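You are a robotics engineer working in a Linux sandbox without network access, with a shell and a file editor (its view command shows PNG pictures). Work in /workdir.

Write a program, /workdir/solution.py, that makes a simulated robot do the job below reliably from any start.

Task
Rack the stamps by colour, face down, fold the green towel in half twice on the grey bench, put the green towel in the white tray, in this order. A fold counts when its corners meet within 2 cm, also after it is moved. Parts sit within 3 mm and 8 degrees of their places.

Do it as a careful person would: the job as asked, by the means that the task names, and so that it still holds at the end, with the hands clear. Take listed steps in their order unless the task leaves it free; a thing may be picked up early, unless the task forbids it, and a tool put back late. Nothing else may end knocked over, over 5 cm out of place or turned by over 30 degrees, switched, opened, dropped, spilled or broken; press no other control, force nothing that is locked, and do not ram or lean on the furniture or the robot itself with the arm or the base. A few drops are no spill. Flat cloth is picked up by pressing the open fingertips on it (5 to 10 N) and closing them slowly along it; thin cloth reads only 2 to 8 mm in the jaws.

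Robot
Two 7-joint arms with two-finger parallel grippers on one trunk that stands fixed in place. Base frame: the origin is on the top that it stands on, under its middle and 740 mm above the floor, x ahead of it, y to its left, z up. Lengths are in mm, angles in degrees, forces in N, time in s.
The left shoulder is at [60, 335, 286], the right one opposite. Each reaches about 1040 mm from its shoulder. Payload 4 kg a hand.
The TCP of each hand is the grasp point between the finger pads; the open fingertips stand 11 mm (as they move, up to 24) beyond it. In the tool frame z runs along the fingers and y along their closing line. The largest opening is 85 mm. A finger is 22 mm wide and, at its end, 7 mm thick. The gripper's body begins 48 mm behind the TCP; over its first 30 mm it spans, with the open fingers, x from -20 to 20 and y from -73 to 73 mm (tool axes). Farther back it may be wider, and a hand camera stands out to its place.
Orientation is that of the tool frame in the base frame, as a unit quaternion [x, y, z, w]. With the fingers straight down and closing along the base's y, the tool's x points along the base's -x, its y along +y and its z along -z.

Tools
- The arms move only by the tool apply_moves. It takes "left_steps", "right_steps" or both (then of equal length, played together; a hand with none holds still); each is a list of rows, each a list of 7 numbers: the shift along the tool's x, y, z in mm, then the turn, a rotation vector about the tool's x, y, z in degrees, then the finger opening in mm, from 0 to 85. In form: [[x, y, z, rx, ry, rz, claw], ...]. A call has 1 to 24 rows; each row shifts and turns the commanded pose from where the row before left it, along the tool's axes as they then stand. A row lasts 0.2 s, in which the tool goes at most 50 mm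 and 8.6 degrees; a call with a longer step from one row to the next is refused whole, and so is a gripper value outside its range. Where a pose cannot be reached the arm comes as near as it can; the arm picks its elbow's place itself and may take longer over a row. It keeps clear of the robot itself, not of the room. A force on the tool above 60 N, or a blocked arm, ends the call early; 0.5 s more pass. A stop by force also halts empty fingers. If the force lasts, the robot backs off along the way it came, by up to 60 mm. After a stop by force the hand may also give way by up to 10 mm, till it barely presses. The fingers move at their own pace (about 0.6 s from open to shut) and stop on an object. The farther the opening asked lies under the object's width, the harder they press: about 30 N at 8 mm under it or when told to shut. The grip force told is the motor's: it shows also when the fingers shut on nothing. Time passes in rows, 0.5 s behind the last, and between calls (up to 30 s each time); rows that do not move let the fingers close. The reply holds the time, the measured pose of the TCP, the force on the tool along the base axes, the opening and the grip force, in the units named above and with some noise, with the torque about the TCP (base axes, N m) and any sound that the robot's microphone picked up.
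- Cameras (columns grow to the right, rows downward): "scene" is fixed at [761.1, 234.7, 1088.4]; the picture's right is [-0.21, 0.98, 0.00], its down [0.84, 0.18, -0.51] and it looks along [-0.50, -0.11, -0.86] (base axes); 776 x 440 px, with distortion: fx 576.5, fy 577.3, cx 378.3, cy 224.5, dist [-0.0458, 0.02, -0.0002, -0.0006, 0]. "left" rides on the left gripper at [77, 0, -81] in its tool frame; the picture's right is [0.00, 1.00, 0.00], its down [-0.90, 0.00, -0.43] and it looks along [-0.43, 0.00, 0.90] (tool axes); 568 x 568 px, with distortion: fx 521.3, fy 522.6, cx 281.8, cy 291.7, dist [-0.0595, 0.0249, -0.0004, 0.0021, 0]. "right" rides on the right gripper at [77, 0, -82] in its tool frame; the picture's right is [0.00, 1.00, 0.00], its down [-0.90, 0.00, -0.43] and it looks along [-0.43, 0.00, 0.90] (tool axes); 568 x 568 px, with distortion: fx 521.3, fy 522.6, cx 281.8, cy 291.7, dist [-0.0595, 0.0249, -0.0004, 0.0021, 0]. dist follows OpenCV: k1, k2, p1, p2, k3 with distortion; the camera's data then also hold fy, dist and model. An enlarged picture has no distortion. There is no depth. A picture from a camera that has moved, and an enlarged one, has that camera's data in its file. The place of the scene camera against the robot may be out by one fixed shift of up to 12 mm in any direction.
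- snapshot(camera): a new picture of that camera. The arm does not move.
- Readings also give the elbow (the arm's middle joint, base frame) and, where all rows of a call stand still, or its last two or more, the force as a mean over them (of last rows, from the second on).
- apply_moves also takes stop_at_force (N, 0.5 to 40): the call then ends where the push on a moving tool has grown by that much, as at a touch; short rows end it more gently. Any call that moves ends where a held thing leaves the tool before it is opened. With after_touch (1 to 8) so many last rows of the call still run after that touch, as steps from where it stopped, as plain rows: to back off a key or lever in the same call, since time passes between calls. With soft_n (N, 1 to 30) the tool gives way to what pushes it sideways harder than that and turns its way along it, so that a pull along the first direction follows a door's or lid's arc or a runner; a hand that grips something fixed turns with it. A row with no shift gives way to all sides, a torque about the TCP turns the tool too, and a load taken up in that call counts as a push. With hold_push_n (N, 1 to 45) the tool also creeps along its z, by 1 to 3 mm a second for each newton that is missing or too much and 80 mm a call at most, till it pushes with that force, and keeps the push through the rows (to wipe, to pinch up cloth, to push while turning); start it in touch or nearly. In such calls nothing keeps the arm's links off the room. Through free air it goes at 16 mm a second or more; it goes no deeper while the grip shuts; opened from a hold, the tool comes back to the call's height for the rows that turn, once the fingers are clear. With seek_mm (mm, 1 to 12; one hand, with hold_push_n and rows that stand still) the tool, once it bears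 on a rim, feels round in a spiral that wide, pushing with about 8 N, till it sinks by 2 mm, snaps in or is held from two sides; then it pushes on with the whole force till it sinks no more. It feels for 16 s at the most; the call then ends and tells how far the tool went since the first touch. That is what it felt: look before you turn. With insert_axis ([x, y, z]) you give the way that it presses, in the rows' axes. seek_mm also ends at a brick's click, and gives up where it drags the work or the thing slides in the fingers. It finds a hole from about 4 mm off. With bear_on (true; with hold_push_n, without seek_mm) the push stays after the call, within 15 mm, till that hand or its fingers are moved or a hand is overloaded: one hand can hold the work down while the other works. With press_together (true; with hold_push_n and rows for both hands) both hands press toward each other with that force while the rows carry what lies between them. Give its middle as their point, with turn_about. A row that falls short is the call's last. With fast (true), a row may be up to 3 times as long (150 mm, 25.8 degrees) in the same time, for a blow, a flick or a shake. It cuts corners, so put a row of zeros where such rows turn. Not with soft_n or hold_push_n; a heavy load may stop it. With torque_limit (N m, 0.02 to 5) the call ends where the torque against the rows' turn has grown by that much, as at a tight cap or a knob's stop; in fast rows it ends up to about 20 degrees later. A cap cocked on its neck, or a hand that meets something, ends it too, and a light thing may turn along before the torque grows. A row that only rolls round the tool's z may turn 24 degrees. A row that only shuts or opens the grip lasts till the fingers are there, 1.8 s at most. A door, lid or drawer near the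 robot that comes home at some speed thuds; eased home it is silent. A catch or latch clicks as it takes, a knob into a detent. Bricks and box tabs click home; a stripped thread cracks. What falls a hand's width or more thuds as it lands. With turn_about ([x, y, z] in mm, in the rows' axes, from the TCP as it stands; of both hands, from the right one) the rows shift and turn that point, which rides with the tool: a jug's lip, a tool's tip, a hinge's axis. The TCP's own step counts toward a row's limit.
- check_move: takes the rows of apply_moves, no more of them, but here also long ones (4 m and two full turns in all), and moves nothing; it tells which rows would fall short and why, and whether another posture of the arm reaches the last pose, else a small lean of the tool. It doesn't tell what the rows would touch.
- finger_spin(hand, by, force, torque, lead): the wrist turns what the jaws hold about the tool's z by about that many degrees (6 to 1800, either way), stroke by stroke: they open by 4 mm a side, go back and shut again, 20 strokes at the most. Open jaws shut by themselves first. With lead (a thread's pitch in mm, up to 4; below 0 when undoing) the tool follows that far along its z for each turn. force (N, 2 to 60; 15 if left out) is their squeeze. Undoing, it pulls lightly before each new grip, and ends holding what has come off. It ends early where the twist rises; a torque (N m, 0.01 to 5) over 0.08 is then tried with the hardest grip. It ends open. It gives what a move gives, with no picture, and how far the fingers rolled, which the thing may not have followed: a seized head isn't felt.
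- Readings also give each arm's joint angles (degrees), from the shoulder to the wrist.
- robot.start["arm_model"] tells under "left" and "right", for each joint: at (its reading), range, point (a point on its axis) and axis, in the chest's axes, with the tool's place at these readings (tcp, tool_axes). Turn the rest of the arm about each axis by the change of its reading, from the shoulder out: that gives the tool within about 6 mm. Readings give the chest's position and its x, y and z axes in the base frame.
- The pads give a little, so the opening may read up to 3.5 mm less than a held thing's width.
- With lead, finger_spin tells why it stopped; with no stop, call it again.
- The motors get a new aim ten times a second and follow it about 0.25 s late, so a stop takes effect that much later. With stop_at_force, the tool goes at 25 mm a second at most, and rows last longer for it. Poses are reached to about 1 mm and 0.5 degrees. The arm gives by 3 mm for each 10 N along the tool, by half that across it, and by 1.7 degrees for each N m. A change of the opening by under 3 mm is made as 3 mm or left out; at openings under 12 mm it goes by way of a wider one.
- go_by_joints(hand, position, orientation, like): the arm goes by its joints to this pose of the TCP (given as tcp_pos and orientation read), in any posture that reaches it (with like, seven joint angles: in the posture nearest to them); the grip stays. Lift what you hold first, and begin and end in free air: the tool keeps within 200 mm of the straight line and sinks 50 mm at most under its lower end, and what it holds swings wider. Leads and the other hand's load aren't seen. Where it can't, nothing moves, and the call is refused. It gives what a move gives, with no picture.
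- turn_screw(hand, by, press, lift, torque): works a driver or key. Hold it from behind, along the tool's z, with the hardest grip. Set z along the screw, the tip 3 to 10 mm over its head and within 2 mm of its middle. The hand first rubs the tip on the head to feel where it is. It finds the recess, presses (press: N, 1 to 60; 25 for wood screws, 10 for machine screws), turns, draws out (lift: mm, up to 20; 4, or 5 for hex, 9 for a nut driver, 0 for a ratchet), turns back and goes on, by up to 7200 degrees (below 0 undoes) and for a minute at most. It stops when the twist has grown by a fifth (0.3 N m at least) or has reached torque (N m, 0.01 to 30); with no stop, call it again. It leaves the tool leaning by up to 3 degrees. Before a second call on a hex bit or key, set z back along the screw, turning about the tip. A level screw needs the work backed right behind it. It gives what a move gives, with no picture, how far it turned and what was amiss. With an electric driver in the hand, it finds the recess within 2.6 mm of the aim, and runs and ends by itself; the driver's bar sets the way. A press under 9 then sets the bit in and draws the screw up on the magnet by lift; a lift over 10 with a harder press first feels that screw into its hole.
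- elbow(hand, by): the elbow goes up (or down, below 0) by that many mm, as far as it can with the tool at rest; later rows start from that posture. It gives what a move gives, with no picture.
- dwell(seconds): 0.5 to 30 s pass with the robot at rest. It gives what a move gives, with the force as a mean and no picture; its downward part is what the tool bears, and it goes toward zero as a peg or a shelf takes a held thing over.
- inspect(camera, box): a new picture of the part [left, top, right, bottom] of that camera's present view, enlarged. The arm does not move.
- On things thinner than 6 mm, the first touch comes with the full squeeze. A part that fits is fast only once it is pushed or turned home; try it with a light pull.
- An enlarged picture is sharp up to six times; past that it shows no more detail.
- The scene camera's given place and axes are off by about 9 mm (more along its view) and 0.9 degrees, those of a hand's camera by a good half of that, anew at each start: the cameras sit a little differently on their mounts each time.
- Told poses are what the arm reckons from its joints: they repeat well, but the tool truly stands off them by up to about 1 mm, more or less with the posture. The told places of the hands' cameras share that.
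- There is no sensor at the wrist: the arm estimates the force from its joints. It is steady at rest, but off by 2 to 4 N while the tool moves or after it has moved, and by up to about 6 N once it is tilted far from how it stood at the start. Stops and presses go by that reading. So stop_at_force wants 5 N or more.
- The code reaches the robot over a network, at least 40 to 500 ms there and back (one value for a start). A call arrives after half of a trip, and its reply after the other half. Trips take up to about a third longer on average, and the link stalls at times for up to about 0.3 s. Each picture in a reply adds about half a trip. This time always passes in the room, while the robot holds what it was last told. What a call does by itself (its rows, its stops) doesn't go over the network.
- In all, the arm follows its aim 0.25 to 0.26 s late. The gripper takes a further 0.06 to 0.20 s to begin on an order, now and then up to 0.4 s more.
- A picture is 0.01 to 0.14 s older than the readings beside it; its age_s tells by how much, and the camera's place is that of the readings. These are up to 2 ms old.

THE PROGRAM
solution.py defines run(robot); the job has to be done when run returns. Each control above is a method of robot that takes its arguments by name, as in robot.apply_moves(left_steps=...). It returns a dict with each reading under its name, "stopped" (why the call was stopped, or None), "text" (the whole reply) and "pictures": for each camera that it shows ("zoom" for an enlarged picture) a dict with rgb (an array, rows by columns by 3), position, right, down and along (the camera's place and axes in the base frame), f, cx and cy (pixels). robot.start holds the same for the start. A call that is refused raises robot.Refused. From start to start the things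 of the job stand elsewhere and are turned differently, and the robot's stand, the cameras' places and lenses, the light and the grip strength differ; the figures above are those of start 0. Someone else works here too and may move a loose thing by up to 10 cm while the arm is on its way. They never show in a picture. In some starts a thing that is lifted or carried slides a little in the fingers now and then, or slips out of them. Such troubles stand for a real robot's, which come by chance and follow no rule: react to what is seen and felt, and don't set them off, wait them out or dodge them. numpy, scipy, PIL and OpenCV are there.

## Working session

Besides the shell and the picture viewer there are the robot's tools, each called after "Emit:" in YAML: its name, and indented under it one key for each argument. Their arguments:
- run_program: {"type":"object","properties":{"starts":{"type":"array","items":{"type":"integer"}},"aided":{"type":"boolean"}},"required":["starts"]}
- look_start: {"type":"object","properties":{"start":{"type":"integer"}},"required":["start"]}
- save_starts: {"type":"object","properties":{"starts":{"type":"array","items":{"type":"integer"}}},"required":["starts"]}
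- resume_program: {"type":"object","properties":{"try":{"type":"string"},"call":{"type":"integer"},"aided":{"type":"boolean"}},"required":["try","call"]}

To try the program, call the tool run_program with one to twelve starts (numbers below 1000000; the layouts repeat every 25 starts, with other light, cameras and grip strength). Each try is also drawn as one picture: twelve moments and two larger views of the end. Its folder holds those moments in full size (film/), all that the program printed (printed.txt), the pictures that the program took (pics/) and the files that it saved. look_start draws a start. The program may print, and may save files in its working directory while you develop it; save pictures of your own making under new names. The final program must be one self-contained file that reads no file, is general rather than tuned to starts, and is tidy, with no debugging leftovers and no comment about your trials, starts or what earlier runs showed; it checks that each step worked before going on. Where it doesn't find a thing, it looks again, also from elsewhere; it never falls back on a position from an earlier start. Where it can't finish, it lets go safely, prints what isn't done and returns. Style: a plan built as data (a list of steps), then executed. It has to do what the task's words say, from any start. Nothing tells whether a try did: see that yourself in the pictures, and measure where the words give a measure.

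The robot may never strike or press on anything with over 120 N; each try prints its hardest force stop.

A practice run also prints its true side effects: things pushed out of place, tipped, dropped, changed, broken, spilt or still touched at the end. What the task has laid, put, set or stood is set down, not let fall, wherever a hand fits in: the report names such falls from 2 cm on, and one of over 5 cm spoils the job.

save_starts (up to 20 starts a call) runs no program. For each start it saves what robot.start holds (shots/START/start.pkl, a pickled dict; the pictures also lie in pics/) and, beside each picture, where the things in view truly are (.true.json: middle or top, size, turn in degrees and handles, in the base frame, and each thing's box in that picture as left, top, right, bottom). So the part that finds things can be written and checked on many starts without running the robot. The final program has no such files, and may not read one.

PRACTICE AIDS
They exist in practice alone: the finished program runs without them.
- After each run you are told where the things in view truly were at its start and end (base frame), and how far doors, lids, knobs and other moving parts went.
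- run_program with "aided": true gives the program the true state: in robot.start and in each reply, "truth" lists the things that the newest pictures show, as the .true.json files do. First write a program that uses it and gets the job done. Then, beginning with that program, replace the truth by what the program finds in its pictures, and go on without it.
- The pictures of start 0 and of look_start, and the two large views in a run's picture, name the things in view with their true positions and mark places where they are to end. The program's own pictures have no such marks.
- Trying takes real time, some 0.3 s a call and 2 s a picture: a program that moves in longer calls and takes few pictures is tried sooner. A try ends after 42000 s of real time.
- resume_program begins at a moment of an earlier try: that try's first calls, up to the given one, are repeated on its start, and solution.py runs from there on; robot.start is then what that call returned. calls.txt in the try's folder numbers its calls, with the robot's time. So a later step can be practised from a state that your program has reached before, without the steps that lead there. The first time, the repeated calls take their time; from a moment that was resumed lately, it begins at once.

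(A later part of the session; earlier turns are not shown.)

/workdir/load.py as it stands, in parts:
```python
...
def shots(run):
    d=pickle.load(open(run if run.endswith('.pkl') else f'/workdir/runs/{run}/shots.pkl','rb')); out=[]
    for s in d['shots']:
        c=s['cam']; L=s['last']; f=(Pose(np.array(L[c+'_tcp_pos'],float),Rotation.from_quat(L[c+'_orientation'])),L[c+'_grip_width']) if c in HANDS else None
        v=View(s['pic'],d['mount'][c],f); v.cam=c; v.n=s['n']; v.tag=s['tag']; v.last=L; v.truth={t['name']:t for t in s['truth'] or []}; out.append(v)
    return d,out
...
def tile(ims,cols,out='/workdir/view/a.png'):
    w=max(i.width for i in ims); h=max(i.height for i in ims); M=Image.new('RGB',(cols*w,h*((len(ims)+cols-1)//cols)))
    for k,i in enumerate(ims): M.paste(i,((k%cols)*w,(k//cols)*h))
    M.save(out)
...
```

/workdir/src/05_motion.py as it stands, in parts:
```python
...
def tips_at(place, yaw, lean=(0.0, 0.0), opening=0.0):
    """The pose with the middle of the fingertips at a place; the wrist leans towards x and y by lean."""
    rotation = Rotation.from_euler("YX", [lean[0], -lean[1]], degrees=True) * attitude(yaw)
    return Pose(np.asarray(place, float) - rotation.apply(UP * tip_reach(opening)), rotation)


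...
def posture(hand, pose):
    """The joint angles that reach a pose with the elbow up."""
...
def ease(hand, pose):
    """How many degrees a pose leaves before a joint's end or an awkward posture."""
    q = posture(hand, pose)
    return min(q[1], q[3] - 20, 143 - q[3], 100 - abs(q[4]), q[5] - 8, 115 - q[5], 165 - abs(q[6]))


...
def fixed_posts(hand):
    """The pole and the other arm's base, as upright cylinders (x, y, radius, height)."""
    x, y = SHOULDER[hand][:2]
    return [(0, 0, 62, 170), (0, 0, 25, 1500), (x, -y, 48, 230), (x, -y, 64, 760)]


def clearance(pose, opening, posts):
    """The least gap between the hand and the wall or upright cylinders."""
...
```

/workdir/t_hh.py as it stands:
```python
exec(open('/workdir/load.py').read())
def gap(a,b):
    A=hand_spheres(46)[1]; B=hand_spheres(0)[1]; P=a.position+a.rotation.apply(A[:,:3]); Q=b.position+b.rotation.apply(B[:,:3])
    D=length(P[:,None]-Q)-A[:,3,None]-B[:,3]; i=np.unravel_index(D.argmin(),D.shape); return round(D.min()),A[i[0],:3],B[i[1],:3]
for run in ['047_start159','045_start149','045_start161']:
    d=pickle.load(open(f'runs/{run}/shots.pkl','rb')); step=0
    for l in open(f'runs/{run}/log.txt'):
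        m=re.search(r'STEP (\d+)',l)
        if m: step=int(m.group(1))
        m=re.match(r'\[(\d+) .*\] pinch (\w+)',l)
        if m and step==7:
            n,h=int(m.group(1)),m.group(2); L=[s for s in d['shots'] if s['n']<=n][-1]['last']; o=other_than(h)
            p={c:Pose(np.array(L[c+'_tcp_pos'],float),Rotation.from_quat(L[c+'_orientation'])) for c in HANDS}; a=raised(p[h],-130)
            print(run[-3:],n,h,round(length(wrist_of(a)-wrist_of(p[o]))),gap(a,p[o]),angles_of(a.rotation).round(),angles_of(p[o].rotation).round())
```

Emit:
run_program:
  starts: [175,176,177,178,179,180,181,182,183,184,185,186]
  aided: true

```text
start 175: the program ran to its end; ended at 832 s after 475 calls; force stops 0; side effects: none; picture: runs/052_start175/film.png
truly, at the start (base frame, mm): red clay stamp middle [395.0, -86.0, 25.0], turned 113.0 degrees; orange clay stamp middle [279.0, -161.0, 25.0], turned 35.0 degrees; yellow clay stamp middle [425.0, -265.0, 25.0], turned 19.0 degrees; green clay stamp middle [268.0, -88.0, 25.0], turned 104.0 degrees; blue clay stamp middle [289.0, -46.0, 25.0], turned -169.0 degrees; purple clay stamp middle [270.0, -237.0, 25.0], turned -82.0 degrees; pink clay stamp middle [353.0, -228.0, 25.0], turned -128.0 degrees; white clay stamp middle [188.0, -277.0, 25.0], turned -42.0 degrees; black clay stamp middle [217.0, 8.0, 25.0], turned 40.0 degrees; green towel middle [178.0, 152.0, 19.0], its own corners [[239.0, 262.0, 1.0], [172.0, 189.0, 1.0], [37.0, 133.0, 14.0], [115.0, 54.0, 1.0]], 22% lying open; grey bench top [100.0, 150.0, 0.0], turned 90.0 degrees; towel tray top [250.0, 510.0, 4.0], turned 90.0 degrees
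truly, at the end (base frame, mm): red clay stamp middle [97.0, -214.0, 33.0], turned 68.0 degrees; orange clay stamp middle [96.0, -170.0, 33.0], turned 36.0 degrees; yellow clay stamp middle [96.0, -126.0, 33.0], turned 34.0 degrees; green clay stamp middle [140.0, -215.0, 33.0], turned 127.0 degrees; blue clay stamp middle [141.0, -170.0, 33.0], turned -168.0 degrees; purple clay stamp middle [139.0, -126.0, 33.0], turned -81.0 degrees; pink clay stamp middle [184.0, -215.0, 33.0], turned -127.0 degrees; white clay stamp middle [184.0, -170.0, 33.0], turned -41.0 degrees; black clay stamp middle [184.0, -125.0, 33.0], turned 40.0 degrees; green towel middle [260.0, 511.0, 8.0], its own corners [[190.0, 603.0, 5.0], [192.0, 601.0, 14.0], [185.0, 603.0, 8.0], [186.0, 604.0, 7.0]], 26% lying open; grey bench top [100.0, 150.0, 0.0], turned 90.0 degrees; towel tray top [250.0, 510.0, 4.0], turned 90.0 degrees

start 176: the program ran to its end; ended at 1096 s after 618 calls; force stops 0; side effects: none; picture: runs/052_start176/film.png
truly, at the start (base frame, mm): red clay stamp middle [403.0, -48.0, 25.0], turned 134.0 degrees; orange clay stamp middle [259.0, -208.0, 25.0], turned 92.0 degrees; yellow clay stamp middle [366.0, 11.0, 25.0], turned 42.0 degrees; green clay stamp middle [241.0, -1.0, 25.0], turned 2.0 degrees; blue clay stamp middle [218.0, -195.0, 25.0], turned 61.0 degrees; purple clay stamp middle [209.0, -254.0, 25.0], turned -117.0 degrees; pink clay stamp middle [372.0, -186.0, 25.0], turned 98.0 degrees; white clay stamp middle [261.0, -287.0, 25.0], turned -95.0 degrees; black clay stamp middle [304.0, -25.0, 25.0], turned -47.0 degrees; green towel middle [219.0, 165.0, 16.0], its own corners [[335.0, 195.0, 1.0], [240.0,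 190.0, 1.0], [84.0, 241.0, 1.0], [115.0, 91.0, 1.0]], 25% lying open; grey bench top [100.0, 150.0, 0.0], turned 90.0 degrees; towel tray top [250.0, 510.0, 4.0], turned 90.0 degrees; white tray middle [250.0, 510.0, 15.0], turned 90.0 degrees
truly, at the end (base frame, mm): red clay stamp middle [96.0, -213.0, 33.0], turned 89.0 degrees; orange clay stamp middle [97.0, -170.0, 33.0], turned 107.0 degrees; yellow clay stamp middle [96.0, -126.0, 33.0], turned 42.0 degrees; green clay stamp middle [141.0, -214.0, 33.0], turned 121.0 degrees; blue clay stamp middle [140.0, -169.0, 33.0], turned 60.0 degrees; purple clay stamp middle [141.0, -126.0, 33.0], turned -132.0 degrees; pink clay stamp middle [185.0, -213.0, 33.0], turned 98.0 degrees; white clay stamp middle [185.0, -170.0, 33.0], turned -80.0 degrees; black clay stamp middle [184.0, -125.0, 33.0], turned 37.0 degrees; green towel middle [257.0, 512.0, 8.0], its own corners [[192.0, 608.0, 5.0], [190.0, 603.0, 24.0], [182.0, 602.0, 10.0], [184.0, 606.0, 7.0]], 27% lying open; grey bench top [100.0, 150.0, 0.0], turned 90.0 degrees; towel tray top [250.0, 510.0, 4.0], turned 90.0 degrees
take the towel's flat side: the towel does not lie flat
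take the towel by a short side: the left hand has no hold of the towel

start 177: the program ran to its end; ended at 1632 s after 857 calls; force stops 0; side effects: none; picture: runs/052_start177/film.png
truly, at the start (base frame, mm): red clay stamp middle [369.0, -4.0, 25.0], turned -71.0 degrees; orange clay stamp middle [207.0, -250.0, 25.0], turned -179.0 degrees; yellow clay stamp middle [292.0, -328.0, 25.0], turned 81.0 degrees; green clay stamp middle [294.0, -66.0, 25.0], turned 174.0 degrees; blue clay stamp middle [223.0, -165.0, 25.0], turned 61.0 degrees; purple clay stamp middle [262.0, -270.0, 25.0], turned 137.0 degrees; pink clay stamp middle [315.0, -395.0, 25.0], turned 68.0 degrees; white clay stamp middle [346.0, -260.0, 25.0], turned -18.0 degrees; black clay stamp middle [242.0, -42.0, 25.0], turned -14.0 degrees; green towel middle [132.0, 188.0, 20.0], its own corners [[221.0, 278.0, 1.0], [135.0, 227.0, 1.0], [-5.0, 208.0, 1.0], [129.0, 86.0, 1.0]], 26% lying open; grey bench top [100.0, 150.0, 0.0], turned 90.0 degrees; towel tray top [250.0, 510.0, 4.0], turned 90.0 degrees
truly, at the end (base frame, mm): red clay stamp middle [95.0, -214.0, 33.0], turned -132.0 degrees; orange clay stamp middle [95.0, -170.0, 33.0], turned -164.0 degrees; yellow clay stamp middle [96.0, -127.0, 33.0], turned 96.0 degrees; green clay stamp middle [141.0, -214.0, 33.0], turned -65.0 degrees; blue clay stamp middle [139.0, -170.0, 33.0], turned 61.0 degrees; purple clay stamp middle [140.0, -125.0, 33.0], turned 122.0 degrees; green towel middle [294.0, 505.0, 14.0], its own corners [[218.0, 590.0, 5.0], [243.0, 586.0, 23.0], [224.0, 602.0, 15.0], [224.0, 595.0, 11.0]], 21% lying open; grey bench top [100.0, 150.0, 0.0], turned 90.0 degrees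; towel tray top [257.0, 506.0, 4.0], turned 92.0 degrees; white tray middle [257.0, 506.0, 15.0], turned 92.0 degrees
take the opposite corner: the towel does not hang open
take the towel by a short side: the left hand has no hold of the towel
lay half of the towel down: a corner of the towel is rolled up
lay half of the towel down: a corner of the towel is rolled up
check the towel in the tray: the towel's corners no longer meet
check the towel in the tray: the towel's corners no longer meet

start 178: the program ran to its end; ended at 1053 s after 562 calls; force stops 0; side effects: none; picture: runs/052_start178/film.png
truly, at the start (base frame, mm): red clay stamp middle [371.0, -33.0, 25.0], turned -100.0 degrees; orange clay stamp middle [188.0, -270.0, 25.0], turned -143.0 degrees; yellow clay stamp middle [309.0, -105.0, 25.0], turned -118.0 degrees; green clay stamp middle [246.0, 41.0, 25.0], turned -135.0 degrees; blue clay stamp middle [248.0, -111.0, 25.0], turned 21.0 degrees; purple clay stamp middle [346.0, -204.0, 25.0], turned 56.0 degrees; pink clay stamp middle [338.0, -391.0, 25.0], turned 59.0 degrees; white clay stamp middle [240.0, -380.0, 25.0], turned -108.0 degrees; black clay stamp middle [242.0, -228.0, 25.0], turned -169.0 degrees; green towel middle [134.0, 170.0, 21.0], its own corners [[207.0, 275.0, 1.0], [110.0, 201.0, 2.0], [-6.0, 146.0, 15.0], [120.0, 37.0, 1.0]], 25% lying open; grey bench top [100.0, 150.0, 0.0], turned 90.0 degrees; towel tray top [250.0, 510.0, 4.0], turned 90.0 degrees
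truly, at the end (base frame, mm): red clay stamp middle [95.0, -214.0, 33.0], turned -144.0 degrees; orange clay stamp middle [96.0, -170.0, 33.0], turned -128.0 degrees; yellow clay stamp middle [96.0, -127.0, 33.0], turned -132.0 degrees; green clay stamp middle [140.0, -214.0, 33.0], turned -24.0 degrees; blue clay stamp middle [140.0, -170.0, 33.0], turned 36.0 degrees; purple clay stamp middle [140.0, -126.0, 33.0], turned 55.0 degrees; pink clay stamp middle [183.0, -213.0, 33.0], turned -58.0 degrees; white clay stamp middle [184.0, -169.0, 33.0], turned 146.0 degrees; black clay stamp middle [183.0, -126.0, 33.0], turned -169.0 degrees; green towel middle [255.0, 511.0, 8.0], its own corners [[195.0, 611.0, 13.0], [191.0, 605.0, 5.0], [187.0, 606.0, 7.0], [182.0, 602.0, 7.0]], 27% lying open; grey bench top [100.0, 150.0, 0.0], turned 90.0 degrees; towel tray top [250.0, 510.0, 4.0], turned 90.0 degrees

start 179: the program ran to its end; ended at 1544 s after 851 calls; force stops 1, the hardest at 82 N; side effects: none; picture: runs/052_start179/film.png
truly, at the start (base frame, mm): red clay stamp middle [376.0, 12.0, 25.0], turned 13.0 degrees; orange clay stamp middle [278.0, -166.0, 25.0], turned 81.0 degrees; yellow clay stamp middle [414.0, -240.0, 25.0], turned -143.0 degrees; green clay stamp middle [301.0, -48.0, 25.0], turned -25.0 degrees; blue clay stamp middle [180.0, -36.0, 25.0], turned -168.0 degrees; purple clay stamp middle [267.0, -259.0, 25.0], turned -41.0 degrees; pink clay stamp middle [355.0, -327.0, 25.0], turned 160.0 degrees; white clay stamp middle [366.0, -237.0, 25.0], turned 83.0 degrees; black clay stamp middle [362.0, -69.0, 25.0], turned 8.0 degrees; green towel middle [213.0, 193.0, 18.0], its own corners [[279.0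, 290.0, 1.0], [212.0, 219.0, 1.0], [74.0, 160.0, 1.0], [266.0, 92.0, 1.0]], 24% lying open; towel tray top [250.0, 510.0, 4.0], turned 90.0 degrees
truly, at the end (base frame, mm): red clay stamp middle [96.0, -213.0, 33.0], turned -48.0 degrees; orange clay stamp middle [96.0, -170.0, 33.0], turned 81.0 degrees; yellow clay stamp middle [97.0, -126.0, 33.0], turned -144.0 degrees; green clay stamp middle [141.0, -214.0, 33.0], turned 80.0 degrees; blue clay stamp middle [141.0, -170.0, 33.0], turned -153.0 degrees; purple clay stamp middle [141.0, -126.0, 33.0], turned -56.0 degrees; pink clay stamp middle [184.0, -215.0, 33.0], turned 54.0 degrees; white clay stamp middle [184.0, -169.0, 33.0], turned 99.0 degrees; black clay stamp middle [185.0, -126.0, 33.0], turned 2.0 degrees; green towel middle [327.0, 36.0, 3.0], its own corners [[388.0, -123.0, 1.0], [453.0, 115.0, -39.0], [338.0, 190.0, 2.0], [310.0, -100.0, 3.0]], 56% lying open; grey bench top [100.0, 150.0, 0.0], turned 90.0 degrees; towel tray top [250.0, 510.0, 4.0], turned 90.0 degrees; white tray middle [250.0, 510.0, 15.0], turned 90.0 degrees
take the opposite corner: the right hand has no hold of the towel
lay half of the towel down: a corner of the towel is rolled up
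lay half of the towel down: a corner of the towel is rolled up
lay half of the towel down: a corner of the towel is rolled up
take the towel's flat side: the left hand has no hold of the towel
take the towel by a short side: the left hand has no hold of the towel
take the towel by a short side: stopped in row 5 (left hand): the force on the tool passed its limit at 82 N (the readings are from after the stop) (hand on the other arm); the commanded pose is now the measured one
lay half of the towel down: a corner of the towel is rolled up
take the towel's flat side: the left hand has no hold of the towel

start 180: the program ran to its end; ended at 788 s after 482 calls; force stops 0; side effects: none; picture: runs/052_start180/film.png
truly, at the start (base frame, mm): red clay stamp middle [407.0, -3.0, 25.0], turned 10.0 degrees; orange clay stamp middle [205.0, -285.0, 25.0], turned -101.0 degrees; yellow clay stamp middle [303.0, -49.0, 25.0], turned -159.0 degrees; green clay stamp middle [208.0, -75.0, 25.0], turned -123.0 degrees; blue clay stamp middle [253.0, -256.0, 25.0], turned 63.0 degrees; purple clay stamp middle [272.0, -113.0, 25.0], turned 91.0 degrees; pink clay stamp middle [386.0, -247.0, 25.0], turned 60.0 degrees; white clay stamp middle [287.0, -352.0, 25.0], turned 21.0 degrees; black clay stamp middle [387.0, -99.0, 25.0], turned 131.0 degrees; green towel middle [183.0, 141.0, 22.0], its own corners [[296.0, 192.0, 1.0], [171.0, 183.0, 1.0], [41.0, 182.0, 1.0], [108.0, 52.0, 1.0]], 23% lying open; grey bench top [100.0, 150.0, 0.0], turned 90.0 degrees; towel tray top [250.0, 510.0, 4.0], turned 90.0 degrees
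truly, at the end (base frame, mm): red clay stamp middle [96.0, -214.0, 33.0], turned -50.0 degrees; orange clay stamp middle [96.0, -170.0, 33.0], turned -101.0 degrees; yellow clay stamp middle [96.0, -126.0, 33.0], turned -159.0 degrees; green clay stamp middle [140.0, -215.0, 33.0], turned -123.0 degrees; blue clay stamp middle [140.0, -170.0, 33.0], turned -27.0 degrees; purple clay stamp middle [140.0, -126.0, 33.0], turned 75.0 degrees; pink clay stamp middle [184.0, -214.0, 33.0], turned 15.0 degrees; white clay stamp middle [184.0, -169.0, 33.0], turned 36.0 degrees; black clay stamp middle [184.0, -125.0, 33.0], turned 41.0 degrees; green towel middle [271.0, 506.0, 8.0], its own corners [[202.0, 599.0, 5.0], [201.0, 598.0, 15.0], [193.0, 597.0, 8.0], [198.0, 596.0, 6.0]], 26% lying open; grey bench top [100.0, 150.0, 0.0], turned 90.0 degrees; towel tray top [261.0, 506.0, 4.0], turned 93.0 degrees; white tray middle [261.0, 506.0, 15.0], turned 93.0 degrees

start 181: the program ran to its end; ended at 1716 s after 866 calls; force stops 0; side effects: none; picture: runs/052_start181/film.png
truly, at the start (base frame, mm): red clay stamp middle [399.0, -126.0, 25.0], turned 4.0 degrees; orange clay stamp middle [211.0, -328.0, 25.0], turned 97.0 degrees; yellow clay stamp middle [415.0, -191.0, 25.0], turned -132.0 degrees; green clay stamp middle [323.0, -8.0, 25.0], turned 172.0 degrees; blue clay stamp middle [228.0, -150.0, 25.0], turned 124.0 degrees; purple clay stamp middle [245.0, -205.0, 25.0], turned 102.0 degrees; pink clay stamp middle [333.0, -214.0, 25.0], turned 137.0 degrees; white clay stamp middle [242.0, -255.0, 25.0], turned 84.0 degrees; black clay stamp middle [277.0, -149.0, 25.0], turned 72.0 degrees; green towel middle [182.0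, 167.0, 20.0], its own corners [[273.0, 261.0, 1.0], [187.0, 207.0, 1.0], [37.0, 146.0, 1.0], [216.0, 10.0, 1.0]], 31% lying open; grey bench top [100.0, 150.0, 0.0], turned 90.0 degrees; towel tray top [250.0, 510.0, 4.0], turned 90.0 degrees
truly, at the end (base frame, mm): red clay stamp middle [96.0, -214.0, 33.0], turned -26.0 degrees; orange clay stamp middle [96.0, -170.0, 33.0], turned 112.0 degrees; yellow clay stamp middle [96.0, -126.0, 33.0], turned -131.0 degrees; green clay stamp middle [139.0, -214.0, 33.0], turned -172.0 degrees; blue clay stamp middle [140.0, -170.0, 33.0], turned 124.0 degrees; purple clay stamp middle [141.0, -126.0, 33.0], turned 87.0 degrees; pink clay stamp middle [184.0, -213.0, 33.0], turned 122.0 degrees; white clay stamp middle [184.0, -170.0, 33.0], turned 99.0 degrees; black clay stamp middle [185.0, -125.0, 33.0], turned 72.0 degrees; green towel middle [255.0, 513.0, 8.0], its own corners [[191.0, 611.0, 6.0], [187.0, 604.0, 10.0], [182.0, 607.0, 8.0], [183.0, 605.0, 6.0]], 27% lying open; towel tray top [250.0, 510.0, 4.0], turned 90.0 degrees
take the towel's flat side: the towel does not lie flat
lay half of the towel down: a corner of the towel is rolled up
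lay half of the towel down: a corner of the towel is rolled up
lay half of the towel down: a corner of the towel is rolled up
take the towel's flat side: the right hand has no hold of the towel

start 182: the program ran to its end; ended at 976 s after 587 calls; force stops 1, the hardest at 79 N; side effects: none; picture: runs/052_start182/film.png
truly, at the start (base frame, mm): red clay stamp middle [385.0, -158.0, 25.0], turned -11.0 degrees; orange clay stamp middle [305.0, -275.0, 25.0], turned 25.0 degrees; yellow clay stamp middle [352.0, -202.0, 25.0], turned 179.0 degrees; green clay stamp middle [277.0, 1.0, 25.0], turned -112.0 degrees; blue clay stamp middle [264.0, -126.0, 25.0], turned -81.0 degrees; purple clay stamp middle [222.0, -287.0, 25.0], turned 157.0 degrees; pink clay stamp middle [432.0, -317.0, 25.0], turned 180.0 degrees; white clay stamp middle [364.0, -313.0, 25.0], turned -45.0 degrees; black clay stamp middle [399.0, -104.0, 25.0], turned 91.0 degrees; green towel middle [218.0, 164.0, 20.0], its own corners [[330.0, 208.0, 1.0], [239.0, 188.0, 1.0], [93.0, 228.0, 1.0], [229.0, 60.0, 1.0]], 25% lying open; grey bench top [100.0, 150.0, 0.0], turned 90.0 degrees; towel tray top [250.0, 510.0, 4.0], turned 90.0 degrees
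truly, at the end (base frame, mm): red clay stamp middle [95.0, -213.0, 33.0], turned 34.0 degrees; orange clay stamp middle [96.0, -170.0, 33.0], turned 40.0 degrees; yellow clay stamp middle [95.0, -126.0, 33.0], turned 178.0 degrees; green clay stamp middle [141.0, -214.0, 33.0], turned -7.0 degrees; blue clay stamp middle [140.0, -170.0, 33.0], turned -81.0 degrees; purple clay stamp middle [139.0, -126.0, 33.0], turned 146.0 degrees; pink clay stamp middle [184.0, -214.0, 33.0], turned 59.0 degrees; white clay stamp middle [184.0, -170.0, 33.0], turned -29.0 degrees; black clay stamp middle [184.0, -126.0, 33.0], turned 91.0 degrees; green towel middle [258.0, 510.0, 8.0], its own corners [[192.0, 605.0, 5.0], [198.0, 608.0, 16.0], [181.0, 603.0, 6.0], [184.0, 602.0, 5.0]], 26% lying open; grey bench top [100.0, 150.0, 0.0], turned 90.0 degrees; towel tray top [250.0, 510.0, 4.0], turned 90.0 degrees
take the towel by a short side: stopped in row 6 (left hand): the force on the tool passed its limit at 79 N (the readings are from after the stop) (hand on the other arm); the commanded pose is now the measured one

start 183: the program ran to its end; ended at 1374 s after 818 calls; force stops 0; side effects: none; picture: runs/052_start183/film.png
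truly, at the start (base frame, mm): red clay stamp middle [276.0, 43.0, 25.0], turned 140.0 degrees; orange clay stamp middle [145.0, -313.0, 25.0], turned -144.0 degrees; yellow clay stamp middle [377.0, -142.0, 25.0], turned 73.0 degrees; green clay stamp middle [220.0, -27.0, 25.0], turned -33.0 degrees; blue clay stamp middle [235.0, -145.0, 25.0], turned 164.0 degrees; purple clay stamp middle [294.0, -156.0, 25.0], turned 120.0 degrees; pink clay stamp middle [367.0, -225.0, 25.0], turned -128.0 degrees; white clay stamp middle [249.0, -292.0, 25.0], turned 108.0 degrees; black clay stamp middle [221.0, -74.0, 25.0], turned -73.0 degrees; green towel middle [113.0, 172.0, 20.0], its own corners [[229.0, 218.0, 1.0], [136.0, 203.0, 1.0], [-22.0, 244.0, 1.0], [31.0, 55.0, 1.0]], 28% lying open; towel tray top [250.0, 510.0, 4.0], turned 90.0 degrees
truly, at the end (base frame, mm): red clay stamp middle [97.0, -214.0, 33.0], turned 80.0 degrees; orange clay stamp middle [96.0, -171.0, 33.0], turned -159.0 degrees; yellow clay stamp middle [96.0, -125.0, 33.0], turned 73.0 degrees; green clay stamp middle [141.0, -215.0, 33.0], turned 71.0 degrees; blue clay stamp middle [140.0, -169.0, 33.0], turned 164.0 degrees; purple clay stamp middle [140.0, -126.0, 33.0], turned 121.0 degrees; pink clay stamp middle [185.0, -214.0, 33.0], turned -127.0 degrees; white clay stamp middle [184.0, -169.0, 33.0], turned 93.0 degrees; black clay stamp middle [184.0, -127.0, 33.0], turned -74.0 degrees; green towel middle [264.0, 510.0, 8.0], its own corners [[194.0, 605.0, 12.0], [195.0, 597.0, 5.0], [190.0, 599.0, 6.0], [187.0, 604.0, 5.0]], 28% lying open; towel tray top [250.0, 510.0, 4.0], turned 90.0 degrees
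take the towel's flat side: the towel does not lie flat
take the towel's flat side: the left hand has no hold of the towel
take the towel by a short side: stopped in row 17 (right hand): the held thing left the tool; the commanded pose is now the measured one

start 184: the program ran to its end; ended at 1007 s after 581 calls; force stops 0; side effects: none; picture: runs/052_start184/film.png
truly, at the start (base frame, mm): red clay stamp middle [332.0, 25.0, 25.0], turned 160.0 degrees; orange clay stamp middle [249.0, -235.0, 25.0], turned -136.0 degrees; yellow clay stamp middle [356.0, -112.0, 25.0], turned -110.0 degrees; green clay stamp middle [219.0, -13.0, 25.0], turned 124.0 degrees; blue clay stamp middle [248.0, -94.0, 25.0], turned 84.0 degrees; purple clay stamp middle [294.0, -176.0, 25.0], turned -26.0 degrees; pink clay stamp middle [411.0, -188.0, 25.0], turned 112.0 degrees; white clay stamp middle [240.0, -182.0, 25.0], turned 115.0 degrees; black clay stamp middle [361.0, 83.0, 25.0], turned 168.0 degrees; green towel middle [166.0, 168.0, 19.0], its own corners [[277.0, 230.0, 1.0], [161.0, 210.0, 2.0], [15.0, 207.0, 1.0], [135.0, 27.0, 1.0]], 35% lying open; grey bench top [100.0, 150.0, 0.0], turned 90.0 degrees; towel tray top [250.0, 510.0, 4.0], turned 90.0 degrees; white tray middle [250.0, 510.0, 15.0], turned 90.0 degrees
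truly, at the end (base frame, mm): red clay stamp middle [96.0, -214.0, 33.0], turned 100.0 degrees; orange clay stamp middle [96.0, -170.0, 33.0], turned -136.0 degrees; yellow clay stamp middle [97.0, -126.0, 33.0], turned -109.0 degrees; green clay stamp middle [140.0, -214.0, 33.0], turned -131.0 degrees; blue clay stamp middle [140.0, -170.0, 33.0], turned 99.0 degrees; purple clay stamp middle [140.0, -125.0, 33.0], turned -42.0 degrees; pink clay stamp middle [184.0, -213.0, 33.0], turned 112.0 degrees; white clay stamp middle [185.0, -170.0, 33.0], turned 116.0 degrees; black clay stamp middle [184.0, -126.0, 33.0], turned 168.0 degrees; green towel middle [269.0, 508.0, 8.0], its own corners [[196.0, 600.0, 11.0], [190.0, 597.0, 12.0], [197.0, 599.0, 14.0], [198.0, 600.0, 5.0]], 26% lying open; grey bench top [100.0, 150.0, 0.0], turned 90.0 degrees; towel tray top [263.0, 505.0, 4.0], turned 94.0 degrees; white tray middle [263.0, 505.0, 15.0], turned 94.0 degrees
lay half of the towel down: the towel's side was not smooth when it was taken
lay half of the towel down: a corner of the towel is rolled up
check the towel in the tray: the towel does not lie inside the tray

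start 185: the program ran to its end; ended at 1008 s after 551 calls; force stops 0; side effects: none; picture: runs/052_start185/film.png
truly, at the start (base frame, mm): red clay stamp middle [310.0, -48.0, 25.0], turned -168.0 degrees; orange clay stamp middle [193.0, -314.0, 25.0], turned -82.0 degrees; yellow clay stamp middle [378.0, -194.0, 25.0], turned 91.0 degrees; green clay stamp middle [319.0, 44.0, 25.0], turned 88.0 degrees; blue clay stamp middle [249.0, -154.0, 25.0], turned -64.0 degrees; purple clay stamp middle [262.0, -314.0, 25.0], turned -5.0 degrees; pink clay stamp middle [421.0, -192.0, 25.0], turned -44.0 degrees; white clay stamp middle [330.0, -189.0, 25.0], turned 93.0 degrees; black clay stamp middle [388.0, -42.0, 25.0], turned -158.0 degrees; green towel middle [150.0, 173.0, 21.0], its own corners [[242.0, 264.0, 1.0], [156.0, 212.0, 1.0], [1.0, 138.0, 1.0], [200.0, 54.0, 1.0]], 28% lying open; grey bench top [100.0, 150.0, 0.0], turned 90.0 degrees; towel tray top [250.0, 510.0, 4.0], turned 90.0 degrees
truly, at the end (base frame, mm): red clay stamp middle [96.0, -214.0, 33.0], turned -46.0 degrees; orange clay stamp middle [95.0, -170.0, 33.0], turned -96.0 degrees; green clay stamp middle [139.0, -214.0, 33.0], turned 88.0 degrees; blue clay stamp middle [140.0, -169.0, 33.0], turned -64.0 degrees; purple clay stamp middle [141.0, -126.0, 33.0], turned -17.0 degrees; pink clay stamp middle [184.0, -213.0, 33.0], turned -44.0 degrees; white clay stamp middle [184.0, -169.0, 33.0], turned 108.0 degrees; black clay stamp middle [183.0, -126.0, 33.0], turned 112.0 degrees; green towel middle [259.0, 511.0, 8.0], its own corners [[194.0, 608.0, 7.0], [190.0, 601.0, 15.0], [185.0, 605.0, 9.0], [187.0, 606.0, 8.0]], 27% lying open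; grey bench top [100.0, 150.0, 0.0], turned 90.0 degrees; towel tray top [250.0, 510.0, 4.0], turned 90.0 degrees
check the towel in the tray: the towel does not lie inside the tray

start 186: the program ran to its end; ended at 1212 s after 658 calls; force stops 0; side effects: none; picture: runs/052_start186/film.png
truly, at the start (base frame, mm): red clay stamp middle [379.0, 22.0, 25.0], turned 39.0 degrees; orange clay stamp middle [219.0, -219.0, 25.0], turned 178.0 degrees; yellow clay stamp middle [418.0, -142.0, 25.0], turned 92.0 degrees; green clay stamp middle [225.0, 56.0, 25.0], turned 176.0 degrees; blue clay stamp middle [243.0, -175.0, 25.0], turned 122.0 degrees; purple clay stamp middle [286.0, -94.0, 25.0], turned 87.0 degrees; pink clay stamp middle [306.0, -178.0, 25.0], turned -109.0 degrees; white clay stamp middle [226.0, -129.0, 25.0], turned -160.0 degrees; black clay stamp middle [272.0, -17.0, 25.0], turned 20.0 degrees; green towel middle [122.0, 140.0, 19.0], its own corners [[227.0, 203.0, 1.0], [135.0, 174.0, 1.0], [-5.0, 187.0, 1.0], [126.0, 10.0, 1.0]], 28% lying open; towel tray top [250.0, 510.0, 4.0], turned 90.0 degrees
truly, at the end (base frame, mm): red clay stamp middle [95.0, -214.0, 33.0], turned -21.0 degrees; orange clay stamp middle [97.0, -170.0, 33.0], turned 163.0 degrees; yellow clay stamp middle [97.0, -126.0, 33.0], turned 92.0 degrees; green clay stamp middle [140.0, -213.0, 33.0], turned 176.0 degrees; blue clay stamp middle [140.0, -169.0, 33.0], turned 137.0 degrees; purple clay stamp middle [140.0, -126.0, 33.0], turned 72.0 degrees; pink clay stamp middle [184.0, -215.0, 33.0], turned -139.0 degrees; green towel middle [271.0, 512.0, 9.0], its own corners [[216.0, 618.0, 23.0], [210.0, 611.0, 10.0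], [211.0, 610.0, 8.0], [232.0, 610.0, 15.0]], 27% lying open; grey bench top [100.0, 150.0, 0.0], turned 90.0 degrees; towel tray top [250.0, 510.0, 4.0], turned 90.0 degrees
rack the stamps by colour, face down: the pink stamp does not go into its hole
```

```bash
cd /workdir; cp -r src src_good5; for s in 179 182; do grep -B9 -m1 "stop.*passed its limit" runs/052_start$s/log.txt | sed -E 's/[()]//g; s/ +/ /g; s/([0-9]\.[0-9])[0-9]+/\1/g' | cut -c1-170; done; for s in 177 180 184 185; do echo $s; sed -n '/STEP 13/,$p' runs/052_start$s/log.txt | grep -v "press\|STEP\|TROUBLE" | sed -E 's/[()]//g; s/ +/ /g; s/([0-9]\.[0-9])[0-9]+/\1/g' | cut -c1-150 | head -11; done
```

```text
[661 1195.4s 2655] hold [2.2, 3.0]
[662 1198.3s 2675] stretched 349 429.6 [-1.4 -2.7 1.1] [ 0.7 3. -2.9]
[662 1198.3s 2675] hold [2.2, 3.0]
[668 1210.3s 2732] hold [2.2, 3.0]
[671 1211.5s 2740] top left [361. 154. 0.] False 0.3
[671 1211.5s 2740] top right [356. -38. 0.] False 7.6
[677 1220.7s 2772] triangle right [384. -40. 0.] 186.2 T[[256,264,1],[373,139,3],[243,-96,25],[385,-39,3]]
[677 1220.7s 2772] lean [162, 106, 45, 107, 26, -28, 47, -8, -60]
[681 1226.9s 2795] pinch left [385. -40. 0.] 167.5 93.4 348.5 -10 T[[256,264,1],[373,139,3],[242,-100,23],[384,-40,3]]
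[682 1229.4s 2804] [stop] stopped in row 5 left hand: the force on the tool passed its limit at 82 N the readings are from after the 
[348 530.0s 911] top left [397. 148. 0.] False 0.4
[348 530.0s 911] top right [376. -20. 0.] False 9.7
[354 538.1s 937] triangle right [389. -22. 0.] 202.5 T[[194,299,30],[413,145,1],[227,-117,25],[391,-20,1]]
[354 538.1s 937] lean [181, 122, 44, 122, 43, -19, 72, 20, -37]
[358 543.6s 956] pinch left [388. -21. 0.] 169.2 94.4 350.1 -10 T[[194,299,30],[413,145,1],[227,-117,25],[391,-20,1]]
[360 547.0s 968] level [-0.1 -0.1 0.1] [-0.2 -0.6 0.6] [0.1, 0.0, 0.1]
[361 552.4s 990] shut [ 0.5 -0.1 -0.0] [-2.8 -1. 9. ] [ 1.7 -2.8 3.1] 0.0
[362 553.2s 994] [stop] stopped in row 2 left hand: the held thing left the tool; the commanded pose is now the measured one
[368 560.6s 1019] pinch left [388. -45. 0.] 162.1 83.9 350.1 -10 T[[221,297,19],[412,141,1],[228,-118,25],[390,-45,1]]
[369 562.9s 1029] [stop] stopped in row 6 left hand: the force on the tool passed its limit at 79 N the readings are from after the 
177
[797 1510.5s 3283] [ease] left 4 5 [260. 131. 32.] [ 38. 30. 0. 142. -65. 7. -57.]
[804 1522.8s 3319] slid {'left': [480. , 141.5, 0. ], 'right': [477. , -52.0, 0. ]} T[[342,135,1],[343,118,21],[333,145,11],[340,139,7]]
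[810 1534.1s 3331] tray [230., 510., 0.], 0 [252., 510., 0.], 0
[811 1537.3s 3332] elbow left [10.4, 12.5, 49.1]
[817 1549.7s 3366] face [[ 1.4, -0.2, 6. ], [-2.2, -1.6, 11.5]]
[817 1549.7s 3366] hold [8.3, 9.2]
[827 1570.5s 3480] hold [6.8, 8.8]
[841 1598.8s 3531] tray [242., 504., 0.], 4 [258., 508., 0.], 2
[842 1602.6s 3533] elbow left [13.8, 13.9, 52.4]
[845 1605.4s 3536] fold T[[218,590,5],[243,586,23],[224,602,15],[224,595,11]]
[845 1605.4s 3536] fold is 10.9 [-30.8 -36.6] 86
180
[432 690.7s 1229] [ease] left 4 5 [263. 122. 32.] [ 39. 30. 0. 141. -57. 7. -71.]
[439 701.9s 1265] slid {'left': [476. , 136.6, 0. ], 'right': [475. , -52.5, 0. ]} T[[329,137,1],[330,136,12],[321,135,7],[330,134,3]]
[445 712.6s 1279] tray [244., 500., 0.], 2 [252., 508., 0.], 0
[446 716.6s 1281] elbow left [15.9, 14.3, 54.2]
[452 728.1s 1307] face [[-0.1, -1.9, 2.7], [0.9, 2.7, 7. ]]
[452 728.1s 1307] hold [6.7, 6.1]
[462 747.3s 1416] hold [6.3, 5.7]
[471 763.8s 1444] [wall] [273.0, -347.0, 647.9] [520.8, -209.2, 204.1]
[474 769.4s 1451] [wall] [273.0, -347.0, 647.9] [520.9, -209.2, 204.3]
[474 769.4s 1451] elbow left [-24.4, 32.2, 11.8]
[475 772.4s 1453] [wall] [273.0, -347.0, 647.9] [520.9, -209.2, 204.2]
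184
[518 883.1s 1723] [ease] left 4 5 [265. 128. 32.] [ 38. 30. 0. 141. -59. 7. -70.]
[525 894.9s 1774] slid {'left': [477. , 141.8, 0. ], 'right': [475. , -46.0, 0. ]} T[[329,144,7],[323,142,10],[326,142,12],[329,144,1]]
[531 907.2s 1789] tray [272., 516., 0.], 2 [250., 512., 0.], 0
[532 912.4s 1792] elbow left [1.1, 12.8, 28.5]
[538 924.5s 1821] face [[-5.2, 0.9, 3.8], [-4. , 1.2, 6.2]]
[538 924.5s 1821] hold [6.9, 6.9]
[548 944.0s 1954] hold [6.3, 5.9]
[562 968.8s 1994] tray [274., 510., 0.], 6 [344., 510., 0.], 2
[563 972.7s 1996] elbow left [11.2, 14.1, 41.1]
[567 978.0s 2000] elbow left [-14.7, 15.3, 9.1]
[572 991.7s 2012] elbow left [-51.3, 27.5, -29.7]
185
[491 880.9s 1453] [ease] left 4 5 [265. 128. 32.] [ 38. 30. 0. 141. -59. 7. -69.]
[498 893.6s 1503] slid {'left': [473. , 141.6, 0. ], 'right': [473. , -45.6, 0. ]} T[[329,145,3],[325,136,12],[321,141,5],[325,142,4]]
[504 906.2s 1518] tray [250., 486., 0.], 0 [252., 510., 0.], 0
[505 910.8s 1520] elbow left [18.5, 14.6, 54.8]
[511 923.5s 1554] face [[-2.6, 0. , 6.6], [-3.6, 1.6, 6.9]]
[511 923.5s 1554] hold [7.2, 7.2]
[522 945.2s 1690] hold [6.8, 6.5]
[534 969.1s 1726] elbow left [-27.3, 31.9, 8.3]
[537 973.8s 1732] tray [252., 482., 0.], -2 [334., 512., 0.], 0
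[547 998.0s 1754] tray [188., 486., 0.], -2 [250., 510., 0.], 0
[550 1003.4s 1759] fold T[[194,608,7],[190,601,15],[185,605,9],[187,606,8]]
```

```bash
cd /workdir && python3 - <<'E'
exec(open('/workdir/load.py').read())
ims=[]
for r,n0 in (('180',445),('184',531),('177',810),('185',504)):
    d,vs=shots('052_start'+r)
    print(r,[(v.n,v.cam[0],np.array(v.truth['towel tray']['top'])[:2].round().tolist()) for v in vs if v.n>=n0 and 'towel tray' in v.truth][:4])
    print([l.split()[1]+l.split()[3][0] for l in open(f'runs/052_start{r}/calls.txt') if l[0].isdigit() and n0+7<=int(l.split()[0])<n0+28], sorted(f[-9:] for f in glob.glob(f'runs/052_start{r}/film/1*')+glob.glob(f'runs/052_start{r}/film/09*')))
    v=[v for v in vs if v.n>n0 and v.cam=='left'][0]; im=Image.fromarray(v.rgb.astype('uint8')); im.thumbnail((380,380)); ims.append(im)
tile(ims,4)
E
```

```text
180 [(445, 'l', [250.0, 510.0]), (473, 's', [261.0, 506.0]), (477, 'l', [261.0, 506.0]), (480, 'l', [261.0, 506.0])]
['728.1d', '729.9a', '731.7a', '733.5a', '736.0a', '737.8a', '739.6a', '741.4a', '743.2a', '745.7a', '747.3a', '749.0a', '750.2a', '752.8a', '754.8a', '756.6a', '758.4a', '760.2a', '762.0a', '763.8a', '764.9d'] ['_627s.png', '_705s.png', '_788s.png']
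184 [(531, 'l', [250.0, 510.0]), (559, 's', [263.0, 505.0]), (562, 'l', [263.0, 505.0]), (566, 'l', [263.0, 505.0])]
['924.5d', '926.5a', '928.3a', '930.2a', '932.8a', '934.9a', '936.7a', '938.6a', '940.5a', '942.4a', '944.0a', '945.3a', '946.6a', '948.4a', '951.2a', '952.9a', '954.9a', '956.9a', '958.9a', '960.7a', '961.9d'] ['1007s.png', '_799s.png', '_899s.png']
177 [(810, 'l', [250.0, 510.0]), (838, 's', [257.0, 506.0]), (841, 'l', [257.0, 506.0]), (845, 'l', [257.0, 506.0])]
['1549.7d', '1551.7a', '1554.4a', '1556.3a', '1558.3a', '1560.2a', '1562.1a', '1564.2a', '1566.1a', '1568.8a', '1570.5a', '1573.8a', '1575.1a', '1577.0a', '1579.1a', '1581.6a', '1583.5a', '1585.6a', '1587.5a', '1589.5a', '1590.7d'] ['1237s.png', '1523s.png', '1632s.png']
185 [(504, 'l', [250.0, 510.0]), (533, 's', [250.0, 510.0]), (537, 'l', [250.0, 510.0]), (540, 'l', [250.0, 510.0])]
['923.5d', '925.6a', '927.7a', '929.7a', '931.8a', '933.8a', '936.0a', '938.1a', '940.1a', '942.2a', '944.2a', '945.2a', '946.5a', '948.1a', '950.1a', '952.4a', '954.3a', '956.4a', '958.5a', '960.5a', '962.6a'] ['1008s.png', '_791s.png', '_946s.png']
```

View /workdir/view/a.png

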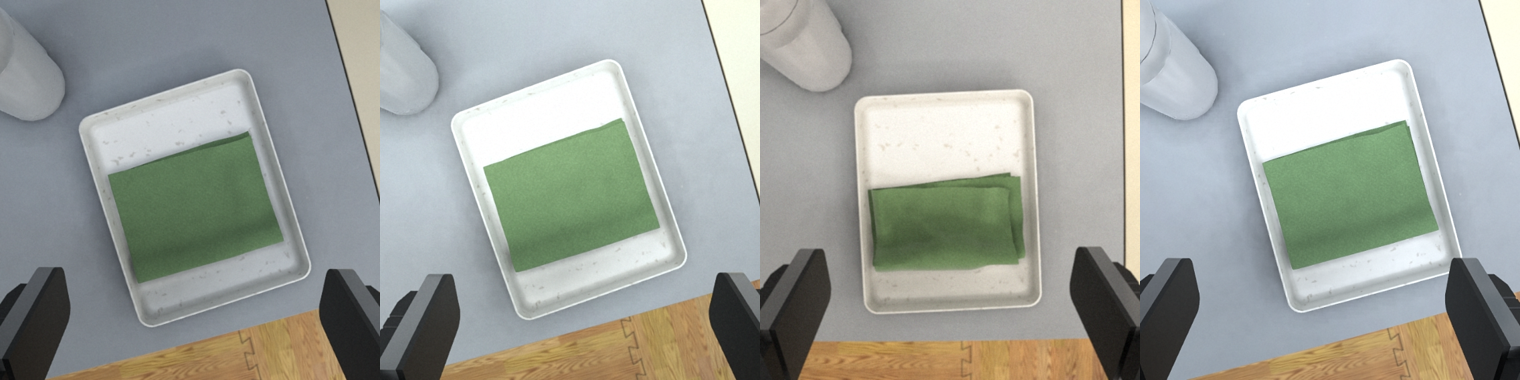

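```bash
cd /workdir && sed -i "s/\['047_start159','045_start149','045_start161'\]/['052_start179','052_start182']/" t_hh.py && python3 t_hh.py; python3 - <<'E'
exec(open('/workdir/load.py').read())
posts=fixed_posts('right')+[(x,y,33,58) for x in (96,140,184) for y in (-214,-170,-126)]
for tips in ((228,-140,20),(235,-90,20)):
  for yaw in (-90,-270):
    print(tips,yaw,[(a,b,round(ease('right',p)),round(clearance(p,0,posts))) for a in (40,25) for b in (0,-10,-20) for p in [tips_at(tips,yaw,(a,b))]])
print(posture('right',tips_at((228,-140,20),-90,(25,-10))),posture('right',tips_at((228,-140,20),-90,(25,-20))))
E
grep -n "aside" src_good3/50_towel.py src_good4/50_towel.py | head -4; grep -h -A1 "triangle right" runs/040*/log.txt | grep lean | head -3
```

```text
179 373 right 261 (56, array([  60.,   30., -165.]), array([ 84.,   0., -94.])) [ 9. -0.  0.] [ 90. -20.  25.]
179 681 left 144 (-9, array([   0.,    0., -170.]), array([  60.,   30., -165.])) [-11.  -2. -10.] [-90.   1.  26.]
179 753 right 248 (50, array([  60.,   30., -165.]), array([ 84.,   0., -94.])) [10. -0.  0.] [ 90. -20.  25.]
182 358 left 145 (-4, array([   0.,    0., -170.]), array([  60.,   30., -165.])) [-10.  -2. -10.] [-90.  -0.  25.]
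182 368 left 150 (0, array([   0.,    0., -170.]), array([  60.,   30., -165.])) [-10.  -2. -10.] [-90.   0.  25.]
182 449 right 255 (61, array([  60.,   30., -165.]), array([ 84.,   0., -94.])) [14. -0. -0.] [ 90. -20.  25.]
(228, -140, 20) -90 [(40, 0, 32, 8), (40, -10, 27, 8), (40, -20, 23, 9), (25, 0, 20, 5), (25, -10, 15, 6), (25, -20, 10, 2)]
(228, -140, 20) -270 [(40, 0, 32, 8), (40, -10, 27, 8), (40, -20, 23, 9), (25, 0, 20, 5), (25, -10, 15, 6), (25, -20, 10, 2)]
(235, -90, 20) -90 [(40, 0, 38, 22), (40, -10, 32, 21), (40, -20, 27, 20), (25, 0, 27, 19), (25, -10, 20, 14), (25, -20, 14, 10)]
(235, -90, 20) -270 [(40, 0, 38, 22), (40, -10, 32, 21), (40, -20, 27, 20), (25, 0, 27, 19), (25, -10, 20, 14), (25, -20, 14, 10)]
[ 23.29  37.09   0.   128.12 -31.4   38.47  93.28] [ 14.18  38.6    0.   132.74 -45.19  37.19 114.5 ]
src_good3/50_towel.py:203:        poses = [tips_at(self.arms.tips(hand), yaw, (ahead, aside * SIDE[hand]))
src_good3/50_towel.py:204:                 for ahead in (25, 15, 5) for aside in (0, 10, 20)]
src_good3/50_towel.py:336:        ahead, aside = towards(180 + turn), towards(90 + turn)
src_good3/50_towel.py:337:        ends = {hand: self.outline(hand).corner(ahead + SIDE[hand] * aside, self.arms.tips(hand) + 90 * ahead)
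[325 538.9s 789]   lean [214, 269, 272, 155, 230, 149, 107, 122, -347]
[662 1311.8s 2785]   lean [238, 290, 254, 270, 220, 139, 188, 122, -330]
[734 1477.5s 3345]   lean [266, 290, 211, 255, 183, 107, 155, 102, -333]
```

```bash
cd /workdir && grep -h -A2 "  lean" runs/040_start124/log.txt | head -3 | cut -c1-260; grep -h -A4 "triangle right" runs/040*/log.txt | grep "lean\|stop\|wall\|joints" | cut -c1-120 | head -24
```

```text
[325 538.9s 789]   lean [214, 269, 272, 155, 230, 149, 107, 122, -347]
[326 542.4s 802]   [stop] stopped in row 4 (right hand): the arm was blocked (upper arm on something outside); the commanded pose is now
[326 542.4s 802] TROUBLE take the towel by a short side stopped in row 4 (right hand): the arm was blocked (upper arm on something outside); the commanded pose is now the measured one
[325 538.9s 789]   lean [214, 269, 272, 155, 230, 149, 107, 122, -347]
[326 542.4s 802]   [stop] stopped in row 4 (right hand): the arm was blocked (upper arm on something outside); the comma
[326 542.4s 802] TROUBLE take the towel by a short side stopped in row 4 (right hand): the arm was blocked (upper arm on
[662 1311.8s 2785]   lean [238, 290, 254, 270, 220, 139, 188, 122, -330]
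[734 1477.5s 3345]   lean [266, 290, 211, 255, 183, 107, 155, 102, -333]
[315 590.3s 826]   lean [209, 264, 250, 150, 210, 131, 99, 111, -347]
[304 605.6s 874]   lean [191, 247, 289, 131, 217, 154, 65, 115, -345]
[384 704.0s 1294]   lean [211, 266, 269, 154, 222, 145, 104, 115, -346]
[332 503.7s 718]   lean [229, 283, 264, 166, 227, 144, 113, 122, -345]
[716 1321.6s 3065]   lean [218, 273, 275, 132, 196, 151, 92, 95, -346]
```

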